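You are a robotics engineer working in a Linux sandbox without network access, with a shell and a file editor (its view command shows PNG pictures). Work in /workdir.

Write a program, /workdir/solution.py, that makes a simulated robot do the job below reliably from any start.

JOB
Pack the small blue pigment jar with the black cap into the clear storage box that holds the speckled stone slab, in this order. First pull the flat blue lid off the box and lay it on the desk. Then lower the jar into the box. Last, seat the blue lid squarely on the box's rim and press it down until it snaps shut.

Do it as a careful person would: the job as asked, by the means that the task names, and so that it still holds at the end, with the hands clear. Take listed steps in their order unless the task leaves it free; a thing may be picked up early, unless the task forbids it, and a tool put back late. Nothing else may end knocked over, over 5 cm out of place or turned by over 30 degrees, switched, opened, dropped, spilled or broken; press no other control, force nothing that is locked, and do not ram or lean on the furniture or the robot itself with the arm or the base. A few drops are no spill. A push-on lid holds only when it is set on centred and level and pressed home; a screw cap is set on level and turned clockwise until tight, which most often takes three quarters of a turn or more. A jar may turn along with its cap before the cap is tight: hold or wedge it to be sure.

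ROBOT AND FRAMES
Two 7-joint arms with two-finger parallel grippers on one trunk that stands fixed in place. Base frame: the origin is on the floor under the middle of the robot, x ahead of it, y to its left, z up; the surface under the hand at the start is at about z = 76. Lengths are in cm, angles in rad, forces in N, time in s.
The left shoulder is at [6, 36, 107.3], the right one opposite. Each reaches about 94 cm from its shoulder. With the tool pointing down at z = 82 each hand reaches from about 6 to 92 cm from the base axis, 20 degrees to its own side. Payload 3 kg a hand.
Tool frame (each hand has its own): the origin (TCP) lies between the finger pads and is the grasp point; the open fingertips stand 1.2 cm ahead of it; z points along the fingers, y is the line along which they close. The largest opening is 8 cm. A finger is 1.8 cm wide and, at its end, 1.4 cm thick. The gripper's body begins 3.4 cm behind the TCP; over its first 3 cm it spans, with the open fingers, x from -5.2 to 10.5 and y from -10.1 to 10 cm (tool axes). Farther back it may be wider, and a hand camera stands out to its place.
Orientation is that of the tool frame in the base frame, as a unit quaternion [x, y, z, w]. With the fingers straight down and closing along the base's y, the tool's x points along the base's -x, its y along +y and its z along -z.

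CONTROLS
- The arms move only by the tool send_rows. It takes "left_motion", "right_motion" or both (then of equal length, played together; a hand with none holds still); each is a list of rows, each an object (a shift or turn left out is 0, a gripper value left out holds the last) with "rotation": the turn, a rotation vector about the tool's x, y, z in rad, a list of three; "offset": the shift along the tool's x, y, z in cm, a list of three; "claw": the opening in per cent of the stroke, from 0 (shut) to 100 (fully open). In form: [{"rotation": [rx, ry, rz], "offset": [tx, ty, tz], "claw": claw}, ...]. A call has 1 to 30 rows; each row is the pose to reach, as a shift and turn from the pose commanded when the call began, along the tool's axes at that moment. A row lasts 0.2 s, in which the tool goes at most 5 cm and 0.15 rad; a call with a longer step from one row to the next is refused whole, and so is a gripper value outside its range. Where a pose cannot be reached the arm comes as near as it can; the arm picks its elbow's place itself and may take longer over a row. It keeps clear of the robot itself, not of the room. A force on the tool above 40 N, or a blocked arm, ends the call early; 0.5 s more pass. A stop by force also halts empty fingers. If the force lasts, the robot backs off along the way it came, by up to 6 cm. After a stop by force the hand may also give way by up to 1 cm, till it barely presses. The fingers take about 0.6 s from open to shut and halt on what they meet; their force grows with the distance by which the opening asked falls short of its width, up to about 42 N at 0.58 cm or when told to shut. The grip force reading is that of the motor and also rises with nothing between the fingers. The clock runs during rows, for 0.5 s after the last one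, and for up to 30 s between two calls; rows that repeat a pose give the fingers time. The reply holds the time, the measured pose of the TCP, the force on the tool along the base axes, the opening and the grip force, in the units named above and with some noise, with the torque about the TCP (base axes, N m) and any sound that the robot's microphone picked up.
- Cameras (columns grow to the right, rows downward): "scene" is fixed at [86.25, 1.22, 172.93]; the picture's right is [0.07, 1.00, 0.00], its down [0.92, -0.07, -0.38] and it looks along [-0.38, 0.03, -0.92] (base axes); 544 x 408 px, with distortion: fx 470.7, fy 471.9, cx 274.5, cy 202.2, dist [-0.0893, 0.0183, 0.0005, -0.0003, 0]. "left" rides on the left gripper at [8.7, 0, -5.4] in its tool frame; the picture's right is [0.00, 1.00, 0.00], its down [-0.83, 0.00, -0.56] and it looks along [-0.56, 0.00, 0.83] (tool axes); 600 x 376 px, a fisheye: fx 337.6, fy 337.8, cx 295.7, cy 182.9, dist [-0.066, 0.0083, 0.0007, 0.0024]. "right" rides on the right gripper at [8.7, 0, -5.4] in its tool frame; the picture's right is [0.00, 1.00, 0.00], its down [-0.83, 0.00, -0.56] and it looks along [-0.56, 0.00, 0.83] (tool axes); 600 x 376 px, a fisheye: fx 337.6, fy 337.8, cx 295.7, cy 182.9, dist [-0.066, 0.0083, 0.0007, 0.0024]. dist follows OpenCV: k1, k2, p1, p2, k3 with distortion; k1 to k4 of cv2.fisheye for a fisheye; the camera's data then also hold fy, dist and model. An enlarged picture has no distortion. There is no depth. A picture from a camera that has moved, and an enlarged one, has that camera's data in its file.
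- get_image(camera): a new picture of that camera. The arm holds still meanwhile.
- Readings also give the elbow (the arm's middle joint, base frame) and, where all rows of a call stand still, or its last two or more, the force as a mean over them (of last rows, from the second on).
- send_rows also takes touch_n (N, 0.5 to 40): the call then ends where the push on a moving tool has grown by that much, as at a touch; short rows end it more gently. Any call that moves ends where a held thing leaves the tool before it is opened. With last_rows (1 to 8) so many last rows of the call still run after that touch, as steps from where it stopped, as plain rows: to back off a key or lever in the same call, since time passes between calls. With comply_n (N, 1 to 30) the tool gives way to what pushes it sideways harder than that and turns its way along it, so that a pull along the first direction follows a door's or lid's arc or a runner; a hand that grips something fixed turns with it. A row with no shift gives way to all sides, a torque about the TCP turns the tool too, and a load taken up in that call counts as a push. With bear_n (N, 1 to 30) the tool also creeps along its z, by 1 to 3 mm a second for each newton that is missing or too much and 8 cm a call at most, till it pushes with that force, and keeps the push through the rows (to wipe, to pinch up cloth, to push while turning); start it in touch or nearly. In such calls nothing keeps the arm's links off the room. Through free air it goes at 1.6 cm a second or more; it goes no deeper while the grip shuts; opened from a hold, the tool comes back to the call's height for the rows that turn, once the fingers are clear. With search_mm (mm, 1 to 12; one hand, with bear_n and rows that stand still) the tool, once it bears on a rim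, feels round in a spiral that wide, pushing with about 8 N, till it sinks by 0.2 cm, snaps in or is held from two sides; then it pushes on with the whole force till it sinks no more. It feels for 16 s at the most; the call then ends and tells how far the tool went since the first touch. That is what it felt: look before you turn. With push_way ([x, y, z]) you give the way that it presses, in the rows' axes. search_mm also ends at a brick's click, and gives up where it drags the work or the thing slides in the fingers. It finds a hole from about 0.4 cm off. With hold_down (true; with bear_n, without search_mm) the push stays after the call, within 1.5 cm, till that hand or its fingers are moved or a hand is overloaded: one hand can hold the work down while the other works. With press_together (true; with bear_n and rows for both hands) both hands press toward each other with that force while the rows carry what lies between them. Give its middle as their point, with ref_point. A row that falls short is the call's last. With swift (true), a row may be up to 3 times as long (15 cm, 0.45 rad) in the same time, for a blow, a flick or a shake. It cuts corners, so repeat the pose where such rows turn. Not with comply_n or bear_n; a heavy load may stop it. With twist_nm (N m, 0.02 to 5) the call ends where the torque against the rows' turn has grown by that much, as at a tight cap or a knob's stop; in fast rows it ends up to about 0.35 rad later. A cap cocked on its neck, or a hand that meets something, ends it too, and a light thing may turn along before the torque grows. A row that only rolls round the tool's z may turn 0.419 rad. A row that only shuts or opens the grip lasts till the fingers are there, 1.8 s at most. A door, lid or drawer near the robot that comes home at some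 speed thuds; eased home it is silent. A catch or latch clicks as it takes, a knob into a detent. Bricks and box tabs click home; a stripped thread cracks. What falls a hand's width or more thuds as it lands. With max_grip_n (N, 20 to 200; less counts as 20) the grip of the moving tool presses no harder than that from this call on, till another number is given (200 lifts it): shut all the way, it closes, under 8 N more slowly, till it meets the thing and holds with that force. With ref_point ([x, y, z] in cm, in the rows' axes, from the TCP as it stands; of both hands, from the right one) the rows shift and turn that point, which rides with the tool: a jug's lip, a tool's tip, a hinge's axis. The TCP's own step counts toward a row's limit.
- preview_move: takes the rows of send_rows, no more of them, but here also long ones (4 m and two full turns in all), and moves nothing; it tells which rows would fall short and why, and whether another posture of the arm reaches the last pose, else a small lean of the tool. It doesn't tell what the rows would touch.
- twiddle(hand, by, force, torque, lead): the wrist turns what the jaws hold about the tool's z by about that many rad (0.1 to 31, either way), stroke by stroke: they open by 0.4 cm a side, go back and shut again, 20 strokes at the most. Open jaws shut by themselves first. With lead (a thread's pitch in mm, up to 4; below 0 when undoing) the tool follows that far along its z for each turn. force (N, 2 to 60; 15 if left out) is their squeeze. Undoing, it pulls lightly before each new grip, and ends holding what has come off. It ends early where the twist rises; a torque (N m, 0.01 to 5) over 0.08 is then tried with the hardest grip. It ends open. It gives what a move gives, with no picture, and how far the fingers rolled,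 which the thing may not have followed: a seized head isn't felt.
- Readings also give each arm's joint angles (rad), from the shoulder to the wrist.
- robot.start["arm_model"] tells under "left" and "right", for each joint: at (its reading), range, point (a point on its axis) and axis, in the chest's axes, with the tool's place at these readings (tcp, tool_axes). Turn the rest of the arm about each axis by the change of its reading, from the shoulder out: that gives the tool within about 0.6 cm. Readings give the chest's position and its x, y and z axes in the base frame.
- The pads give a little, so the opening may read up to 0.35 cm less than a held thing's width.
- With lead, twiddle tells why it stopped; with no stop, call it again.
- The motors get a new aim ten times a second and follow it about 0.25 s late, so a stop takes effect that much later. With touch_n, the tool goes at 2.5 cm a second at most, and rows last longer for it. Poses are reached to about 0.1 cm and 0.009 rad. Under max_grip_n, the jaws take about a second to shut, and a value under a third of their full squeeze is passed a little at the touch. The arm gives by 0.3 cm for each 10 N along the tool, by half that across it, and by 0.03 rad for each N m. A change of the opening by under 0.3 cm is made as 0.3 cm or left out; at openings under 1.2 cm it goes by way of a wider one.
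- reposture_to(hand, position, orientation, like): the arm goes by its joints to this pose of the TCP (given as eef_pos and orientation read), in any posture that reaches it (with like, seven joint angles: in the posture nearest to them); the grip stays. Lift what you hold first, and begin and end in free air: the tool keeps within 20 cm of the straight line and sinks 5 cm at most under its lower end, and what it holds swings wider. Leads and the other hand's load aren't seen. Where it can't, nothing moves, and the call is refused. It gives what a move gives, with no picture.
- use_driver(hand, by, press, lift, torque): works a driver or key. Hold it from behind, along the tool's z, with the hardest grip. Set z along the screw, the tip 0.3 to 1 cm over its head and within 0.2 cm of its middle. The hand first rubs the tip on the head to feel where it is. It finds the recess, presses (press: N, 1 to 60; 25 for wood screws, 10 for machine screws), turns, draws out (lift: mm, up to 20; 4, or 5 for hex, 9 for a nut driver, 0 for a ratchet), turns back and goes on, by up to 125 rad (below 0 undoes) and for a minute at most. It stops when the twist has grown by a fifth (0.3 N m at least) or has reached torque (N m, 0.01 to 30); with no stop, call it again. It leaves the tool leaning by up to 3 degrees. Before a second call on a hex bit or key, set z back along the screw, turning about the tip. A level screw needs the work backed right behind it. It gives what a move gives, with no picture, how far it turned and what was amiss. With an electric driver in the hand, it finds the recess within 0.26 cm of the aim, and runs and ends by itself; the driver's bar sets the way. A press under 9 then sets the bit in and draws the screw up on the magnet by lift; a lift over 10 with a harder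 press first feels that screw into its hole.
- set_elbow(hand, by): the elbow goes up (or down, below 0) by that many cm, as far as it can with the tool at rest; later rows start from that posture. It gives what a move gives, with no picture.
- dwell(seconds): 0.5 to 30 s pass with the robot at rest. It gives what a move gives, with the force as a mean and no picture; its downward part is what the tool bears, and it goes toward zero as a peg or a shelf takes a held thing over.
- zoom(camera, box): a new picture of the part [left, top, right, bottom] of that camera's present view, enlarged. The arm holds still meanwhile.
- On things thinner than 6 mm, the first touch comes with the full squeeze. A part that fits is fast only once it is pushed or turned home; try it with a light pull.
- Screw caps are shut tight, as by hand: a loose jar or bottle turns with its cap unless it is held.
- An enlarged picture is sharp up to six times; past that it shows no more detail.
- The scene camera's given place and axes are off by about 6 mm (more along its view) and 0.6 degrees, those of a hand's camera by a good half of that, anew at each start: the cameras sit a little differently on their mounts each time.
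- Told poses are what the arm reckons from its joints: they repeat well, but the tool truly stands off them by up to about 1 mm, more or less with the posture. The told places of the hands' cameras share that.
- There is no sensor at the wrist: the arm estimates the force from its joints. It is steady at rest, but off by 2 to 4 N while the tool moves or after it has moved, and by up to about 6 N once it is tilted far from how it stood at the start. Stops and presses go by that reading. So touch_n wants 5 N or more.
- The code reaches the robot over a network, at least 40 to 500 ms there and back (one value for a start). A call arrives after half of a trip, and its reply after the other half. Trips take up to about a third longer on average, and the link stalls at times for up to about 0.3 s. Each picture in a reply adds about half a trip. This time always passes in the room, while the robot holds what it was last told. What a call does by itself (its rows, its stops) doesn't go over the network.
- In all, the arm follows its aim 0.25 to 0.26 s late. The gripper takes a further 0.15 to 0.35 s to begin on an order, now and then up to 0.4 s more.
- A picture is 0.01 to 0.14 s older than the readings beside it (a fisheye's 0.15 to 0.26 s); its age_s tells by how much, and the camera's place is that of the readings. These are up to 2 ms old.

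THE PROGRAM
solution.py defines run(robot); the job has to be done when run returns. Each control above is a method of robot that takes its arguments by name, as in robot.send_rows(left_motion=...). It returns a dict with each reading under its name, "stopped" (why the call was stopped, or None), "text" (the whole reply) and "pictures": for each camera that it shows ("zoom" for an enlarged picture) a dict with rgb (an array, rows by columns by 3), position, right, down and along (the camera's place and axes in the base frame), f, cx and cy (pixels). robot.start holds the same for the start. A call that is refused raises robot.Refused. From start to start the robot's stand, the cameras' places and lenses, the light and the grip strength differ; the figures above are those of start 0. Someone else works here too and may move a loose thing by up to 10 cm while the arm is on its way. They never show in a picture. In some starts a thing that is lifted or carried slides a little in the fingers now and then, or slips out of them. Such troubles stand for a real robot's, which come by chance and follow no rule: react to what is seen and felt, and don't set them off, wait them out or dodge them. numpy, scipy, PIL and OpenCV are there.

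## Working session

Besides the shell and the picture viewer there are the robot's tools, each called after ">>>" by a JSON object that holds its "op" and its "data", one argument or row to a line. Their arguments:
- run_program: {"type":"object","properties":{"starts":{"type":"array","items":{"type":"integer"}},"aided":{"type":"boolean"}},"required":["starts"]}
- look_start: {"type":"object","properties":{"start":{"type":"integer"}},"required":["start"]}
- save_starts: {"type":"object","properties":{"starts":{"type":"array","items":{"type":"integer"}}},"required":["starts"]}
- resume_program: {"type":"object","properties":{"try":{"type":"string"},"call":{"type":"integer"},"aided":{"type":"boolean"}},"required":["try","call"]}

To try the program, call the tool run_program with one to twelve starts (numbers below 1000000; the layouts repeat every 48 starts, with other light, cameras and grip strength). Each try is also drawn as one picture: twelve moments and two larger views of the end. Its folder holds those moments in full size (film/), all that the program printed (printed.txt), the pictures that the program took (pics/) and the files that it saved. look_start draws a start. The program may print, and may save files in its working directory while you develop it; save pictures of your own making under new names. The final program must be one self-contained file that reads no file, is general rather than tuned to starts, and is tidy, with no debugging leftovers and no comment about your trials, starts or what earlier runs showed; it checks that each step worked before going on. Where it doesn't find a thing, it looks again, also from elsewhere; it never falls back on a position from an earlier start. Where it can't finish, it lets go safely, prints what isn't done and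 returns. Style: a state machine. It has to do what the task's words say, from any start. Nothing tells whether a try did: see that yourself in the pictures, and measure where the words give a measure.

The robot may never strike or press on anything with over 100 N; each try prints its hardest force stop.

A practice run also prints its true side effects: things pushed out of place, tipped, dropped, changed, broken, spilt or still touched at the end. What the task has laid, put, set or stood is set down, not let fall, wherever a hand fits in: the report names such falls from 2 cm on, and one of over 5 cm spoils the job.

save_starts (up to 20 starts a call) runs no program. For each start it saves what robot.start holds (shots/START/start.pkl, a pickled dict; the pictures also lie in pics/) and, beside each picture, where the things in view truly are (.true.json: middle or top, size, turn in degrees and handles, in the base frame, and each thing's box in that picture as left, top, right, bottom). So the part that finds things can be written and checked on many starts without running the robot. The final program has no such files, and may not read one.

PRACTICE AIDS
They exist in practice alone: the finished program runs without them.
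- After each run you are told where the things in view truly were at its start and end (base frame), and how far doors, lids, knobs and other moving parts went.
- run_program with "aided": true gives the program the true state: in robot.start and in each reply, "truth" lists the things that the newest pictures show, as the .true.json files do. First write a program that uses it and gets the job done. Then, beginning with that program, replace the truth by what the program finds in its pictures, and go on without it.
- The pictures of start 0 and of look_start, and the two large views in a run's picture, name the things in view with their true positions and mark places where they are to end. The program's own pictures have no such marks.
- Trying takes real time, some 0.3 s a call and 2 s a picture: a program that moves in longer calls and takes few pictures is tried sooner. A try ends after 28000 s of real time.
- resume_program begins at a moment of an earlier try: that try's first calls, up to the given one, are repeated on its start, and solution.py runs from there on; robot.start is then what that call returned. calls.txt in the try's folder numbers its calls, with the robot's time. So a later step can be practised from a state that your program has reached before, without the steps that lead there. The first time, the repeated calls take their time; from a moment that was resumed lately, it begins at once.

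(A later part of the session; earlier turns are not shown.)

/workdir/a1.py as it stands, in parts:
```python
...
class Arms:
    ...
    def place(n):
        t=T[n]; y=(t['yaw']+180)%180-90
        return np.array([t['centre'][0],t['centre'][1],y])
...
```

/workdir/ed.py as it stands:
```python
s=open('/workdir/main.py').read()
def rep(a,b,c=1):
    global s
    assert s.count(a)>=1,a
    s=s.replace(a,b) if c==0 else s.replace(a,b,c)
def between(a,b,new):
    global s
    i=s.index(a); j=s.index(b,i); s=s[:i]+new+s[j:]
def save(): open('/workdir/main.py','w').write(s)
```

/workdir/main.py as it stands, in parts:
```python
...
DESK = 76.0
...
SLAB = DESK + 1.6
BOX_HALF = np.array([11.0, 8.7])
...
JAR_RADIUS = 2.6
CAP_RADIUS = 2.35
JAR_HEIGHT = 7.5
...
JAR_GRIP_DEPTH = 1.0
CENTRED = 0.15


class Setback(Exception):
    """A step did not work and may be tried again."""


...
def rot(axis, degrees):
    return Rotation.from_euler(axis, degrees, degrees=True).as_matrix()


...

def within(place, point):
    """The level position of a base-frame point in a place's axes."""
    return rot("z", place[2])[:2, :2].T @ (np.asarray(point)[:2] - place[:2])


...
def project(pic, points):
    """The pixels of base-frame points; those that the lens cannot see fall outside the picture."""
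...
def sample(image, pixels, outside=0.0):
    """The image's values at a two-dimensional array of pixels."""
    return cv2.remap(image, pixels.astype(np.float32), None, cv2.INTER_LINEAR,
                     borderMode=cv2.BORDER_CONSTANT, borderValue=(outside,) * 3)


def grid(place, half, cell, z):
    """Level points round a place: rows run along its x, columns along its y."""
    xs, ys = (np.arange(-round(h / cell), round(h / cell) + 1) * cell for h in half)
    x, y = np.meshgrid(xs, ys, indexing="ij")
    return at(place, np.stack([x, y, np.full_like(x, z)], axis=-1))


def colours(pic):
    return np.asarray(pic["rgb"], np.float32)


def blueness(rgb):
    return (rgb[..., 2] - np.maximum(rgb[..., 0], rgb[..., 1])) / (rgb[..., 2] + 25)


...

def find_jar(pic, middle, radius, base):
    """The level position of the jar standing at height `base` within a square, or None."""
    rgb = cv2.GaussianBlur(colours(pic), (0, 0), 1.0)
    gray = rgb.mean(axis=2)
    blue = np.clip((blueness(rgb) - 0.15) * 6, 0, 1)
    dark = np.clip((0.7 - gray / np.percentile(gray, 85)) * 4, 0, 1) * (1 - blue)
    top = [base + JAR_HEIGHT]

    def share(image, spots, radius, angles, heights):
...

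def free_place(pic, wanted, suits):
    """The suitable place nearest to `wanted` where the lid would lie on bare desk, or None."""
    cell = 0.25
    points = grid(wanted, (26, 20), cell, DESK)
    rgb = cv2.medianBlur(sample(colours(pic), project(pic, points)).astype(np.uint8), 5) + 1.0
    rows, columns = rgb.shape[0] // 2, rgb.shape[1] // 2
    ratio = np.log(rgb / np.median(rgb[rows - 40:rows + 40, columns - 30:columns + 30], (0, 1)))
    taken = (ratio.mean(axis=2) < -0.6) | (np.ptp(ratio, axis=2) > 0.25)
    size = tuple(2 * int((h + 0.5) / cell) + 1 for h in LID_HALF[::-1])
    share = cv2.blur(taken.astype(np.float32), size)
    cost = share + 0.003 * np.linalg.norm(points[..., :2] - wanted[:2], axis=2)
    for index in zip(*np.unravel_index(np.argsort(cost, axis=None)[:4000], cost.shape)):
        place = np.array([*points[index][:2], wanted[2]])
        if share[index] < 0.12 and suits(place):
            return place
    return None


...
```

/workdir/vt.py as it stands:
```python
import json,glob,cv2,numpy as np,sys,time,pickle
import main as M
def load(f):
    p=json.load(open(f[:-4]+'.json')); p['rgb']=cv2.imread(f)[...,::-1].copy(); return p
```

>>> {"op": "run_program", "data": {
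  "starts": [0,1],
  "aided": true
}}

```text
start 0: the program ran to its end; ended at 197 s after 111 calls; force stops 0; side effects: none; picture: runs/026_start0/film.png
truly, at the start (base frame, cm): clear storage box middle [65.0, 0.0, 81.6], turned -90.0 degrees; lapis jar middle [68.0, 25.0, 79.7], turned -90.0 degrees; storage box lid middle [65.0, 0.0, 87.9], turned -90.0 degrees; ink slab middle [65.0, 0.0, 77.0], turned 0.0 degrees
truly, at the end (base frame, cm): clear storage box middle [65.0, 0.0, 81.6], turned -90.0 degrees; lapis jar middle [65.0, 27.0, 79.7], turned -74.0 degrees; price list middle [83.2, 30.0, 76.0], its own corners [[77.7, 37.3, 76.0], [78.2, 22.3, 76.0], [88.7, 22.7, 76.0], [88.2, 37.7, 76.0]], 100% lying open; desk stamp drawer middle [74.1, 26.6, 65.0], slid to 0.0 (shut 0.0, open 36.0); certificate middle [83.2, 13.0, 76.0], turned -92.0 degrees; storage box lid middle [65.0, 0.0, 87.9], turned -90.0 degrees; letter scale switch middle [92.1, 28.3, 79.3], slid to 0.0 (shut 0.0, open 1.4); blunt pencil middle [78.5, 49.8, 76.4], turned 1.0 degrees; ink slab middle [65.0, 0.0, 77.0], turned 0.0 degrees; blunt pencil middle [80.5, 49.8, 76.4], turned 1.0 degrees; tare key middle [92.3, 16.5, 78.9], slid to -0.0 (shut 0.0, open 0.3); blunt pencil middle [82.5, 49.8, 76.4], turned 0.0 degrees; adder plus key middle [93.9, 37.5, 79.5], slid to -0.0 (shut 0.0, open 0.3); adder equals key middle [93.9, 40.5, 79.5], slid to -0.0 (shut 0.0, open 0.3); adder zero key middle [94.0, 43.5, 79.5], slid to -0.0 (shut 0.0, open 0.3); adder minus key middle [96.9, 37.5, 80.1], slid to -0.0 (shut 0.0, open 0.3)
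truly, parts that move: desk stamp drawer slides from 0 (shut) to 360 (open) mm: 0 at the start, 0 to 0 on the way, 0 at the end; letter scale switch slides from 0 (shut) to 14 (open) mm: 0 at the start, 0 to 0 on the way, 0 at the end; tare key slides from 0 (shut) to 3 (open) mm: -0 at the start, -0 to -0 on the way, -0 at the end; adder plus key slides from 0 (shut) to 3 (open) mm: -0 at the start, -0 to -0 on the way, -0 at the end; adder equals key slides from 0 (shut) to 3 (open) mm: -0 at the start, -0 to -0 on the way, -0 at the end; adder minus key slides from 0 (shut) to 3 (open) mm: -0 at the start, -0 to -0 on the way, -0 at the end; adder zero key slides from 0 (shut) to 3 (open) mm: -0 at the start, -0 to -0 on the way, -0 at the end; adder clear key slides from 0 (shut) to 3 (open) mm: -0 at the start, -0 to -0 on the way, -0 at the end
gap 5.12 
cap 181 [59.35 23.02 78.6 ] {'name': 'lapis jar', 'centre': [59.4, 22.8, 78.6], 'size': [5.2, 5.2, 7.5], 'yaw': 91.0, 'tilt': 90, 'foot_top_z': [75.8, 81.4]}
False gap 5.08 True [ 0.04 -0.04  0.03] stood {'name': 'lapis jar', 'centre': [65.0, 27.0, 79.7], 'size': [5.2, 5.2, 7.5], 'yaw': -95.0, 'tilt': 0, 'foot_top_z': [76.0, 83.5]}
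gap 5.12 
cap 103 [60.52 30.81 78.6 ] {'name': 'lapis jar', 'centre': [59.9, 30.7, 78.6], 'size': [5.2, 5.2, 7.5], 'yaw': 13.0, 'tilt': 90, 'foot_top_z': [75.3, 82.0]}
False gap 5.05 True [-0.01 -0.04  0.11] stood {'name': 'lapis jar', 'centre': [65.0, 27.1, 79.7], 'size': [5.2, 5.2, 7.5], 'yaw': -111.0, 'tilt': 0, 'foot_top_z': [76.0, 83.5]}
gap 5.05 
cap 184 [69.22 26.76 78.6 ] {'name': 'lapis jar', 'centre': [69.1, 28.3, 78.6], 'size': [5.2, 5.2, 7.5], 'yaw': -86.0, 'tilt': 90, 'foot_top_z': [75.5, 81.7]}
False gap 4.98 True [0.   0.05 0.08] stood {'name': 'lapis jar', 'centre': [65.0, 27.0, 79.7], 'size': [5.2, 5.2, 7.5], 'yaw': -74.0, 'tilt': 0, 'foot_top_z': [76.0, 83.5]}

start 1: the program ran to its end; ended at 197 s after 114 calls; force stops 0; side effects: none; picture: runs/026_start1/film.png
truly, at the start (base frame, cm): clear storage box middle [60.0, 0.0, 81.6], turned -90.0 degrees; lapis jar middle [63.0, 25.0, 79.7], turned -90.0 degrees; storage box lid middle [60.0, 0.0, 87.9], turned -90.0 degrees; ink slab middle [60.0, 0.0, 77.0], turned 0.0 degrees; padded envelope middle [78.4, -22.0, 76.4], turned -87.0 degrees
truly, at the end (base frame, cm): clear storage box middle [60.0, 0.0, 81.6], turned -90.0 degrees; lapis jar middle [60.2, 26.2, 78.6], turned 90.0 degrees; price list middle [78.2, 30.0, 76.0], its own corners [[72.7, 37.3, 76.0], [73.2, 22.3, 76.0], [83.7, 22.7, 76.0], [83.2, 37.7, 76.0]], 100% lying open; desk stamp drawer middle [69.1, 26.6, 65.0], slid to 0.0 (shut 0.0, open 36.0); certificate middle [78.2, 13.0, 76.0], turned -92.0 degrees; storage box lid middle [60.0, 0.0, 87.9], turned -90.0 degrees; letter scale switch middle [87.1, 28.3, 79.3], slid to 0.0 (shut 0.0, open 1.4); ink slab middle [60.0, 0.0, 77.0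], turned 0.0 degrees; blunt pencil middle [73.5, 49.8, 76.4], turned 1.0 degrees; tare key middle [87.3, 16.5, 78.9], slid to -0.0 (shut 0.0, open 0.3); blunt pencil middle [75.5, 49.8, 76.4], turned 1.0 degrees; blunt pencil middle [77.5, 49.8, 76.4], turned 0.0 degrees; adder plus key middle [88.9, 37.5, 79.5], slid to -0.0 (shut 0.0, open 0.3); adder equals key middle [88.9, 40.5, 79.5], slid to -0.0 (shut 0.0, open 0.3); adder minus key middle [91.9, 37.5, 80.1], slid to -0.0 (shut 0.0, open 0.3); adder zero key middle [89.0, 43.5, 79.5], slid to -0.0 (shut 0.0, open 0.3)
truly, parts that move: desk stamp drawer slides from 0 (shut) to 360 (open) mm: 0 at the start, 0 to 0 on the way, 0 at the end; letter scale switch slides from 0 (shut) to 14 (open) mm: 0 at the start, 0 to 0 on the way, 0 at the end; tare key slides from 0 (shut) to 3 (open) mm: -0 at the start, -0 to -0 on the way, -0 at the end; adder plus key slides from 0 (shut) to 3 (open) mm: -0 at the start, -0 to -0 on the way, -0 at the end; adder equals key slides from 0 (shut) to 3 (open) mm: -0 at the start, -0 to -0 on the way, -0 at the end; adder minus key slides from 0 (shut) to 3 (open) mm: -0 at the start, -0 to -0 on the way, -0 at the end; adder zero key slides from 0 (shut) to 3 (open) mm: -0 at the start, -0 to -0 on the way, -0 at the end; adder three key slides from 0 (shut) to 3 (open) mm: -0 at the start, -0 to -0 on the way, -0 at the end
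gap 5.12 
cap 230 [63.51 29.75 78.6 ] {'name': 'lapis jar', 'centre': [65.1, 28.6, 78.6], 'size': [5.2, 5.2, 7.5], 'yaw': 139.0, 'tilt': 90, 'foot_top_z': [75.0, 82.3]}
False gap 5.08 True [-0.05  0.   -0.05] stood {'name': 'lapis jar', 'centre': [60.1, 27.1, 79.7], 'size': [5.2, 5.2, 7.5], 'yaw': -142.0, 'tilt': 0, 'foot_top_z': [76.0, 83.5]}
gap 5.08 
cap 149 [67.43 25.26 78.6 ] {'name': 'lapis jar', 'centre': [69.0, 27.7, 78.6], 'size': [5.2, 5.2, 7.5], 'yaw': -121.0, 'tilt': 90, 'foot_top_z': [75.6, 81.6]}
False gap 5.08 stopped in row 3 (left hand): the held thing left the tool; the commanded pose is now the measured one
stood {'name': 'lapis jar', 'centre': [66.7, 27.5, 78.6], 'size': [5.2, 5.2, 7.5], 'yaw': 60.0, 'tilt': 90, 'foot_top_z': [75.8, 81.4]}
gap 0.0 
cap 32 [59.82 30.39 78.6 ] {'name': 'lapis jar', 'centre': [65.1, 21.6, 78.6], 'size': [5.2, 5.2, 7.5], 'yaw': 32.0, 'tilt': 90, 'foot_top_z': [75.2, 82.0]}
False gap 7.5 False [ 0.04  0.04 -1.16] stood {'name': 'lapis jar', 'centre': [60.2, 26.2, 78.6], 'size': [5.2, 5.2, 7.5], 'yaw': 90.0, 'tilt': 90, 'foot_top_z': [75.7, 81.5]}
```

```bash
cd /workdir && cat t3.py | head -40; cat t4.py | head -40; ls runs/026_start0 runs/022_start4/pics | head -60; ls shots/0 shots/0/pics
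```

```text
from vt import *
o=[]
for s,n,j in ((0,'056',(68,25)),(0,'058',(68,25)),(1,'058',(63,25)),(3,'056',(68,30)),(3,'058',(68,30)),(2,'060',(58.1,39.1))):
    p=load('runs/018_start%d/pics/%s_left.png'%(s,n)); im=cv2.resize(p['rgb'][...,::-1],None,fx=2,fy=2,interpolation=cv2.INTER_CUBIC)
    a=np.linspace(0,6.3,60)
    for z in (76,81.5,83.5):
        px=M.project(p,np.c_[j[0]+2.6*np.cos(a),j[1]+2.6*np.sin(a),a*0+z])*2+0.5
        cv2.polylines(im,[px.astype(np.int32)],False,(0,255,0),1)
    o.append(im[:700,380:830])
cv2.imwrite('/tmp/m.png',np.vstack([np.hstack(o[:3]),np.hstack(o[3:])]))
from vt import *
np.set_printoptions(precision=2,suppress=True,linewidth=150)
for s,b in enumerate([(65,0),(60,0),(55,5),(65,5)]):
    b=np.array([*b,0.])
    p1=load('runs/018_start%d/pics/003_zoom.png'%s); p2=load('runs/018_start%d/pics/008_right.png'%s)
    a=M.fit_lid(p1,b,M.RIM)-[*b,M.RIM]; c=M.fit_lid(p2,b,M.RIM)-[*b,M.RIM]; m=(a+c)/2
    print(a,c,'mean',m,'y corr %.2f'%(m[1]+m[3]*1.75))
runs/022_start4/pics:
000_left.json
000_left.png
000_right.json
000_right.png
000_scene.json
000_scene.png
001_right.json
001_right.png
003_zoom.json
003_zoom.png
008_right.json
008_right.png
011_right.json
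011_right.png
027_right.json
027_right.png
031_zoom.json
031_zoom.png
034_right.json
034_right.png
050_zoom.json
050_zoom.png
054_zoom.json
054_zoom.png
058_left.json
058_left.png
061_left.json
061_left.png
064_left.json
064_left.png
070_left.json
070_left.png
073_left.json
073_left.png
080_zoom.json
080_zoom.png
087_left.json
087_left.png
089_zoom.json
089_zoom.png
093_zoom.json
093_zoom.png
098_right.json
098_right.png
110_zoom.json
110_zoom.png

runs/026_start0:
calls.txt
d01.pkl
d02.pkl
d03.pkl
d04.pkl
d05.pkl
d06.pkl
d07.pkl
d08.pkl
d09.pkl
d10.pkl
shots/0:
pics
start.pkl

shots/0/pics:
000_left.json
000_left.png
000_left.true.json
000_right.json
000_right.png
000_right.true.json
000_scene.json
000_scene.png
000_scene.true.json
```

```bash
cd /workdir && python3 - <<'EOF'
import pickle,glob,cv2,numpy as np
fs=sorted(glob.glob('runs/026_start*/d*.pkl'))
ims=[pickle.load(open(f,'rb'))['rgb'][...,::-1] for f in fs[:8]+fs[12:20]]
ims=[cv2.resize(i,(400,251)) for i in ims]
cv2.imwrite('/tmp/m.png',np.vstack([np.hstack(ims[i:i+4]) for i in range(0,16,4)]))
EOF
```

```text
(no output)
```

View /tmp/m.png

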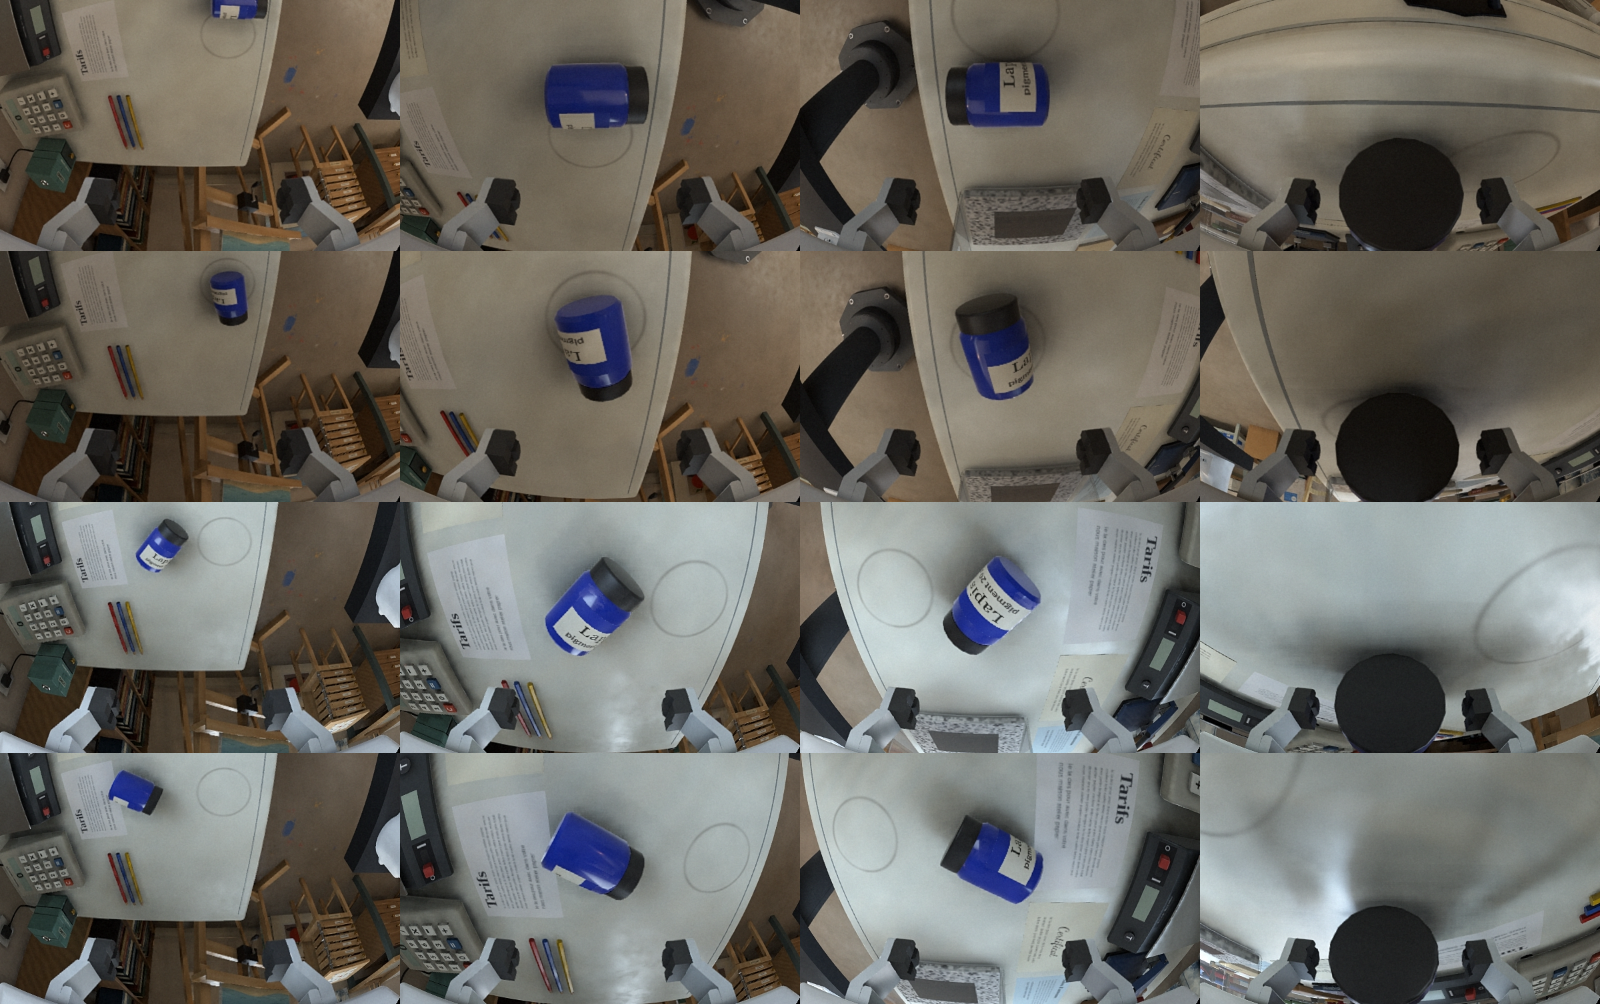

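```bash
cd /workdir && cat > e2.py <<'EOF'
from ed import *
rep('''class Setback(Exception):''','''Jar = namedtuple("Jar", "middle axis")       # the axis points to the cap


class Setback(Exception):''')
rep('CENTRED = 0.15\n\n\nJar','CENTRED = 0.15\nUP = np.array([0.0, 0.0, 1.0])\n\nJar')
between('def find_jar(','def free_place','''class JarView:
    """Rates how well a picture shows the jar's blue body and dark cap at supposed places."""

    def __init__(self, pic):
        rgb = cv2.GaussianBlur(colours(pic), (0, 0), 1.0)
        gray = rgb.mean(axis=2)
        self.pic = pic
        self.blue = np.clip((blueness(rgb) - 0.15) * 6, 0, 1)
        self.dark = np.clip((0.8 - gray / np.percentile(gray, 85)) * 4, 0, 1) * (1 - self.blue)

    def share(self, mask, jars, radius, angles, heights):
        """The mask's mean on rings round each jar; the angles count from the camera's side."""
        near = np.array(self.pic["position"]) - jars.middle
        near -= np.outer(near @ jars.axis, jars.axis)
        near /= np.linalg.norm(near, axis=1)[:, None] + 1e-9
        angle = np.radians(np.atleast_2d(angles))[..., None]
        ring = np.cos(angle) * near[:, None] + np.sin(angle) * np.cross(jars.axis, near)[:, None]
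        points = [jars.middle[:, None] + radius * ring + (height - JAR_HEIGHT / 2) * jars.axis
                  for height in heights]
        return sample(mask, project(self.pic, np.concatenate(points, axis=1))).mean(axis=1)

    def outline(self, jars, grown):
        """The shares of blue on the sides and the foot, and of dark on the top, of a grown jar."""
        along = (np.array(self.pic["position"]) - jars.middle) @ jars.axis
        foot, top = (np.arange(-75, 76, 25) + 180 * (end * along[:, None] > JAR_HEIGHT / 2)
                     for end in (-1, 1))
        return np.array([
            self.share(self.blue, jars, JAR_RADIUS + grown, (-82, 82), (0.7, 2.2, 3.7, 4.4, 5.1)),
            self.share(self.blue, jars, JAR_RADIUS - 0.1 + grown, foot, [0.1 - grown]),
            self.share(self.dark, jars, CAP_RADIUS + grown, top, [JAR_HEIGHT + grown])])

    def likeness(self, jars):
        front = np.arange(-60, 61, 30)
        body = self.share(self.blue, jars, JAR_RADIUS, front, (0.5, 3.9, 4.6, 5.3))
        cap = self.share(self.dark, jars, CAP_RADIUS, front, [JAR_HEIGHT - 0.5])
        inner, outer = self.outline(jars, -0.5), self.outline(jars, 0.6)
        filled = np.minimum(body, (cap + inner[2]) / 2) + (body + cap + inner.sum(axis=0)) / 5
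        return filled / 2 - np.array([0.8, 0.4, 0.2]) @ outer

    def sharpness(self, jars):
        return (self.outline(jars, -0.15) - self.outline(jars, 0.15)).mean(axis=0)


def resting(spots, axis, box):
    """Jars with that axis over the given spots, on the desk or, within the box, on the slab."""
    inside = np.all(np.abs(within(box, spots)) < BOX_HALF, axis=1)
    height = np.where(inside, SLAB, DESK) + (JAR_HEIGHT / 2 if axis[2] else JAR_RADIUS)
    return Jar(np.column_stack([spots[:, :2], height]), axis)


def find_jar(pic, middle, radius, box):
    """The jar, standing or lying within a square round `middle`, or None."""
    view = JarView(pic)
    points = grid(np.array([*middle[:2], 0.0]), (radius, radius), 0.5, DESK + 4)
    blue = sample(view.blue, project(pic, points))
    spots = points[(cv2.blur(blue, (11, 11)) > 0.15) & (cv2.blur(blue, (31, 31)) < 0.35)]
    best, rough = 0.55, None
    for axis in [UP, *map(level, range(0, 360, 15))] if len(spots) else ():
        scores = view.likeness(resting(spots, axis, box))
        if scores.max() > best:
            best, rough = scores.max(), Jar(spots[scores.argmax()], axis)
    if rough is None:
        return None
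    view.best = best
    spots = grid(np.array([*rough.middle[:2], 0.0]), (1.0, 1.0), 0.1, 0.0).reshape(-1, 3)
    turns = [0] if rough.axis[2] else range(-16, 17, 2)
    jars = [resting(spots, rot("z", turn) @ rough.axis, box) for turn in turns]
    scores = np.array([view.sharpness(jar) for jar in jars])
    weights = np.maximum(scores - scores.max() + 0.1, 0)
    axis = weights.sum(axis=1) @ [jar.axis for jar in jars]
    find_jar.best = best
    return Jar(weights.sum(axis=0) @ jars[0].middle / weights.sum(), axis / np.linalg.norm(axis))


''')
rep('''    """The level position of a base-frame point in a place's axes."""
    return rot("z", place[2])[:2, :2].T @ (np.asarray(point)[:2] - place[:2])''','''    """The level positions of base-frame points in a place's axes."""
    return (np.asarray(points)[..., :2] - place[:2]) @ rot("z", place[2])[:2, :2]''')
rep('def within(place, point):','def within(place, points):')
save()
EOF
python3 e2.py && cat > t5.py <<'EOF'
from vt import *
np.set_printoptions(precision=2,suppress=True,linewidth=170)
pat=sys.argv[1] if len(sys.argv)>1 else 'runs/026_start*/d*.pkl'
for f in sorted(glob.glob(pat)):
    p=pickle.load(open(f,'rb')); t=p['truth']
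    if t is None: continue
    J=np.array(t['centre']); box=np.array([*p['box'][:2],0.]); t0=time.time()
    j=M.find_jar(p,box[:2]+[0,20],30,box)
    print(f[5:],'z%.0f'%p['position'][2],end=' ')
    if j is None: print('None'); continue
    h=np.degrees(np.arctan2(j.axis[1],j.axis[0]))
    print('s%.2f'%M.find_jar.best,j.middle-J,'UP' if j.axis[2] else 'dh %.0f %.0f'%((h-p['cap']+180)%360-180,(h-t['yaw'])%180-90),'tilt',t['tilt'],'%.1fs'%(time.time()-t0))
EOF
python3 t5.py
```

```text
026_start0/d01.pkl z110 None
026_start0/d02.pkl z95 s0.91 [-0.   -0.33  0.  ] dh 1 1 tilt 90 0.1s
026_start0/d03.pkl z95 s0.86 [-0.01  0.42 -0.  ] dh 1 1 tilt 90 0.1s
026_start0/d04.pkl z81 None
026_start0/d05.pkl z110 s0.80 [ 0.21 -0.48 -0.  ] dh 0 -0 tilt 90 0.1s
026_start0/d06.pkl z95 s0.78 [ 0.12 -0.48 -0.  ] dh 1 1 tilt 90 0.1s
026_start0/d07.pkl z95 s0.72 [0.02 0.41 0.  ] dh 1 1 tilt 90 0.1s
026_start0/d08.pkl z81 None
026_start0/d09.pkl z110 s0.87 [ 0.09 -0.45 -0.  ] dh 0 -0 tilt 90 0.1s
026_start0/d10.pkl z95 s0.88 [ 0.   -0.38 -0.  ] dh 1 0 tilt 90 0.1s
026_start0/d11.pkl z95 s0.86 [0.01 0.37 0.  ] dh 1 0 tilt 90 0.1s
026_start0/d12.pkl z81 None
026_start1/d01.pkl z110 s0.88 [0.42 0.82 0.  ] dh -0 0 tilt 90 0.1s
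026_start1/d02.pkl z94 s0.86 [ 0.23  0.38 -0.  ] dh 0 1 tilt 90 0.1s
026_start1/d03.pkl z94 s0.75 [-0.27 -0.34 -0.  ] dh -1 -0 tilt 90 0.1s
026_start1/d04.pkl z81 None
026_start1/d05.pkl z110 s0.93 [0.43 0.85 0.  ] dh 1 1 tilt 90 0.1s
026_start1/d06.pkl z95 s0.81 [ 0.43  0.62 -0.  ] dh 2 1 tilt 90 0.1s
026_start1/d07.pkl z94 s0.76 [-0.59 -0.39 -0.  ] dh 1 1 tilt 90 0.1s
026_start1/d08.pkl z81 None
026_start1/d09.pkl z110 s0.57 [ 0.33  0.81 -0.  ] dh 89 -1 tilt 90 0.1s
026_start1/d10.pkl z94 s0.83 [ 0.36  0.63 -0.  ] dh 90 0 tilt 90 0.1s
026_start1/d11.pkl z94 s0.68 [-0.62 -0.36  0.  ] dh 87 -2 tilt 90 0.1s
026_start1/d12.pkl z81 s0.65 [-1.17 -0.09 -0.  ] dh 85 -4 tilt 90 0.2s
```

```bash
cd /workdir && cat > t6.py <<'EOF'
from vt import *
np.set_printoptions(precision=2,suppress=True,linewidth=170)
LAY=[(65,0),(60,0),(55,5),(65,5),(60,5)]
def tb(s):
    T=json.load(open('shots/%d/pics/000_scene.true.json'%s)); T=T if isinstance(T,list) else T.get('things',T)
    d={t['name']:np.array(t['centre']) for t in T if 'centre' in t}
    return np.array([*d['clear storage box'][:2],0.]),d['lapis jar']
for cam in ('scene','left','right'):
    E=[];S=[];miss=[];bad=[]
    for s in range(48):
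        box,J=tb(s); p=load('shots/%d/pics/000_%s.png'%(s,cam))
        j=M.find_jar(p,box,44,box)
        if j is None: miss.append(s)
        elif np.linalg.norm((j.middle-J)[:2])>3 or not j.axis[2]: bad.append((s,np.round(j.middle-J,1),round(j.axis[2]),round(float(M.find_jar.best),2)))
        else: E.append(np.linalg.norm((j.middle-J)[:2])); S.append(M.find_jar.best)
    print(cam,len(E),'maxerr',np.round(max(E+[0]),2),'score',np.round(np.percentile(S or [0],[0,10,50]),2),'miss',len(miss),'bad',bad)
for s in (4,5,6,7,9,10,11,12,13):
    box,J=tb(s); print('start',s,end=': ')
    for f in sorted(glob.glob('runs/022_start%d/pics/*_left.png'%s))[1:9]:
        p=load(f); j=M.find_jar(p,box,44,box)
        print('z%.0f'%p['position'][2],'None' if j is None else '%s%s s%.2f'%('U' if j.axis[2] else 'L',j.middle[:2]-box[:2],M.find_jar.best),end=' | ')
    print()
EOF
python3 t6.py
```

```text
scene 24 maxerr 1.75 score [0.57 0.6  0.7 ] miss 24 bad []
left 41 maxerr 0.94 score [0.58 0.62 0.69] miss 7 bad []
right 21 maxerr 1.15 score [0.55 0.58 0.65] miss 16 bad [(5, array([-1.3, -0.6, -1.1]), 0, 0.66), (8, array([-1.3, -1.8, -1.1]), 0, 0.63), (11, array([-0.6, -0.8, -1.1]), 0, 0.63), (16, array([-0.4, -1.7, -1.1]), 0, 0.61), (19, array([-0.5, -0. , -1.1]), 0, 0.62), (20, array([-2.5, -1.7, -1.1]), 0, 0.58), (31, array([-0.7, -2.4, -1.1]), 0, 0.6), (36, array([-1. , -2. , -1.1]), 0, 0.63), (43, array([-0.4, -1.1, -1.1]), 0, 0.59), (44, array([-0.6, -1.8, -1.1]), 0, 0.58), (46, array([-0.3, -2.2, -1.1]), 0, 0.62)]
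start 4: z110 None | z94 U[ 2.74 24.74] s0.71 | z95 U[ 2.74 24.72] s0.70 | z95 U[ 3.15 25.34] s0.70 | z88 U[ 3.16 25.04] s0.73 | z108 U[0.34 0.5 ] s0.81 | 
start 5: z110 U[ 3.06 25.32] s0.70 | z94 U[ 3.06 25.09] s0.79 | z94 U[ 3.04 25.05] s0.80 | z94 U[ 2.8  24.99] s0.73 | z88 U[ 2.82 24.77] s0.75 | z109 U[-0.11  0.45] s0.79 | 
start 6: z110 U[ 3.3  24.77] s0.80 | z95 U[ 3.25 24.9 ] s0.81 | z95 U[ 2.97 24.89] s0.85 | z88 U[ 2.95 24.85] s0.87 | z108 U[ 0.1  -0.06] s0.79 | 
start 7: z110 U[ 3.07 24.96] s0.62 | z95 U[ 3.   24.86] s0.86 | z94 U[ 2.95 25.14] s0.87 | z88 U[ 2.96 25.07] s0.87 | z110 U[ 6.19 25.79] s0.71 | z94 U[ 5.68 31.15] s0.74 | z95 U[ 5.77 31.2 ] s0.74 | z95 U[ 5.74 31.54] s0.72 | 
start 9: z110 U[ 3.22 24.5 ] s0.65 | z95 U[ 3.06 24.67] s0.82 | z94 U[ 3.11 25.17] s0.77 | z88 U[ 3.14 25.14] s0.83 | z109 U[0.11 0.42] s0.83 | 
start 10: z110 None | z95 U[ 3.06 24.77] s0.85 | z95 U[ 2.87 25.1 ] s0.71 | z88 U[ 2.94 24.93] s0.81 | z108 U[-0.06  0.44] s0.83 | 
start 11: z110 U[ 2.7  24.58] s0.60 | z95 U[ 2.75 24.58] s0.72 | z95 U[ 3.14 25.27] s0.72 | z88 U[ 3.09 25.34] s0.82 | z108 U[0.1  0.41] s0.78 | 
start 12: z110 U[ 3.06 24.79] s0.74 | z95 U[ 3.07 24.86] s0.85 | z95 U[ 2.97 25.02] s0.87 | z88 U[ 2.91 25.02] s0.86 | z109 U[0.06 0.4 ] s0.79 | 
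start 13: z110 U[ 2.79 25.47] s0.62 | z94 None | z94 U[-2.18 16.83] s0.71 | z94 U[-2.46 16.4 ] s0.74 | z94 U[-2.5  16.37] s0.72 | z94 U[-2.24 16.09] s0.64 | z88 U[-2.18 16.37] s0.71 | z110 L[-10.57  21.45] s0.76 | 
```

```bash
cd /workdir && sed -i 's/best, rough = 0.55, None/best, rough = JAR_LIKENESS, None/; s/^CENTRED = 0.15$/JAR_LIKENESS = 0.45\nCENTRED = 0.15/' main.py && cat > t7.py <<'EOF'
from vt import *
exec(open('t6.py').read().split("for cam in")[0])
M.JAR_LIKENESS=0.0
def both(p,box):
    j=M.find_jar(p,box,44,box)
    if j is None: return 0,0,None
    s=M.find_jar.best; c=M.project(p,j.middle); r=p['f']*6/np.linalg.norm(j.middle-p['position'])
    q=dict(p); q['rgb']=p['rgb'].copy(); cv2.circle(q['rgb'],(int(c[0]),int(c[1])),int(r),(150,150,150),-1)
    k=M.find_jar(q,box,44,box)
    return s,(M.find_jar.best if k else 0),(j.middle[:2]-box[:2],None if k is None else k.middle[:2]-box[:2])
for name,fs in (('scene','shots/%d/pics/000_scene.png'),('left','shots/%d/pics/000_left.png'),('right','shots/%d/pics/000_right.png')):
    R=[both(load(fs%s),tb(s)[0]) for s in range(0,48,2)]
    print(name,np.sort([r[0] for r in R])[:8],'false',np.sort([r[1] for r in R])[-4:],max(R,key=lambda r:r[1])[2])
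R=[]
for s in (4,5,6,7,9,10,11,12,13):
    for f in sorted(glob.glob('runs/022_start%d/pics/*_left.png'%s))[1:9]: R.append(both(load(f),tb(s)[0]))
print('hover',np.sort([r[0] for r in R])[:8],'false',np.sort([r[1] for r in R])[-4:],max(R,key=lambda r:r[1])[2])
R=[both(load(f),tb(13)[0]) for f in sorted(glob.glob('runs/022_start13/pics/*.png'))[22:50] if 'zoom' not in f]
print(np.array([r[:2] for r in R]).T)
EOF
python3 t7.py
```

```text
scene [0.15 0.2  0.33 0.42 0.44 0.48 0.48 0.52] false [0.45 0.48 0.49 0.49] (array([ 3.98, 25.74]), array([39.64,  0.88]))
left [0.1  0.27 0.3  0.48 0.54 0.58 0.58 0.6 ] false [0.32 0.32 0.33 0.35] (array([ 2.54, 25.08]), array([29.98,  4.99]))
right [0.24 0.35 0.4  0.4  0.4  0.45 0.46 0.5 ] false [0.36 0.37 0.4  0.4 ] (array([ 3.1 , 24.66]), array([29.14, -0.93]))
hover [0.   0.   0.   0.6  0.62 0.62 0.64 0.65] false [0.4  0.41 0.43 0.45] (array([ 2.95, 25.14]), array([28.54,  7.81]))
[[0.24 0.76 0.62 0.72 0.69 0.67 0.64 0.51 0.67 0.69 0.51 0.6  0.71 0.69 0.67 0.52 0.69 0.58 0.61 0.69 0.51 0.59 0.69 0.52 0.63 0.72 0.69]
 [0.32 0.   0.21 0.32 0.27 0.27 0.   0.   0.3  0.27 0.   0.19 0.36 0.27 0.28 0.27 0.41 0.3  0.33 0.26 0.   0.31 0.24 0.   0.23 0.38 0.28]]
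```

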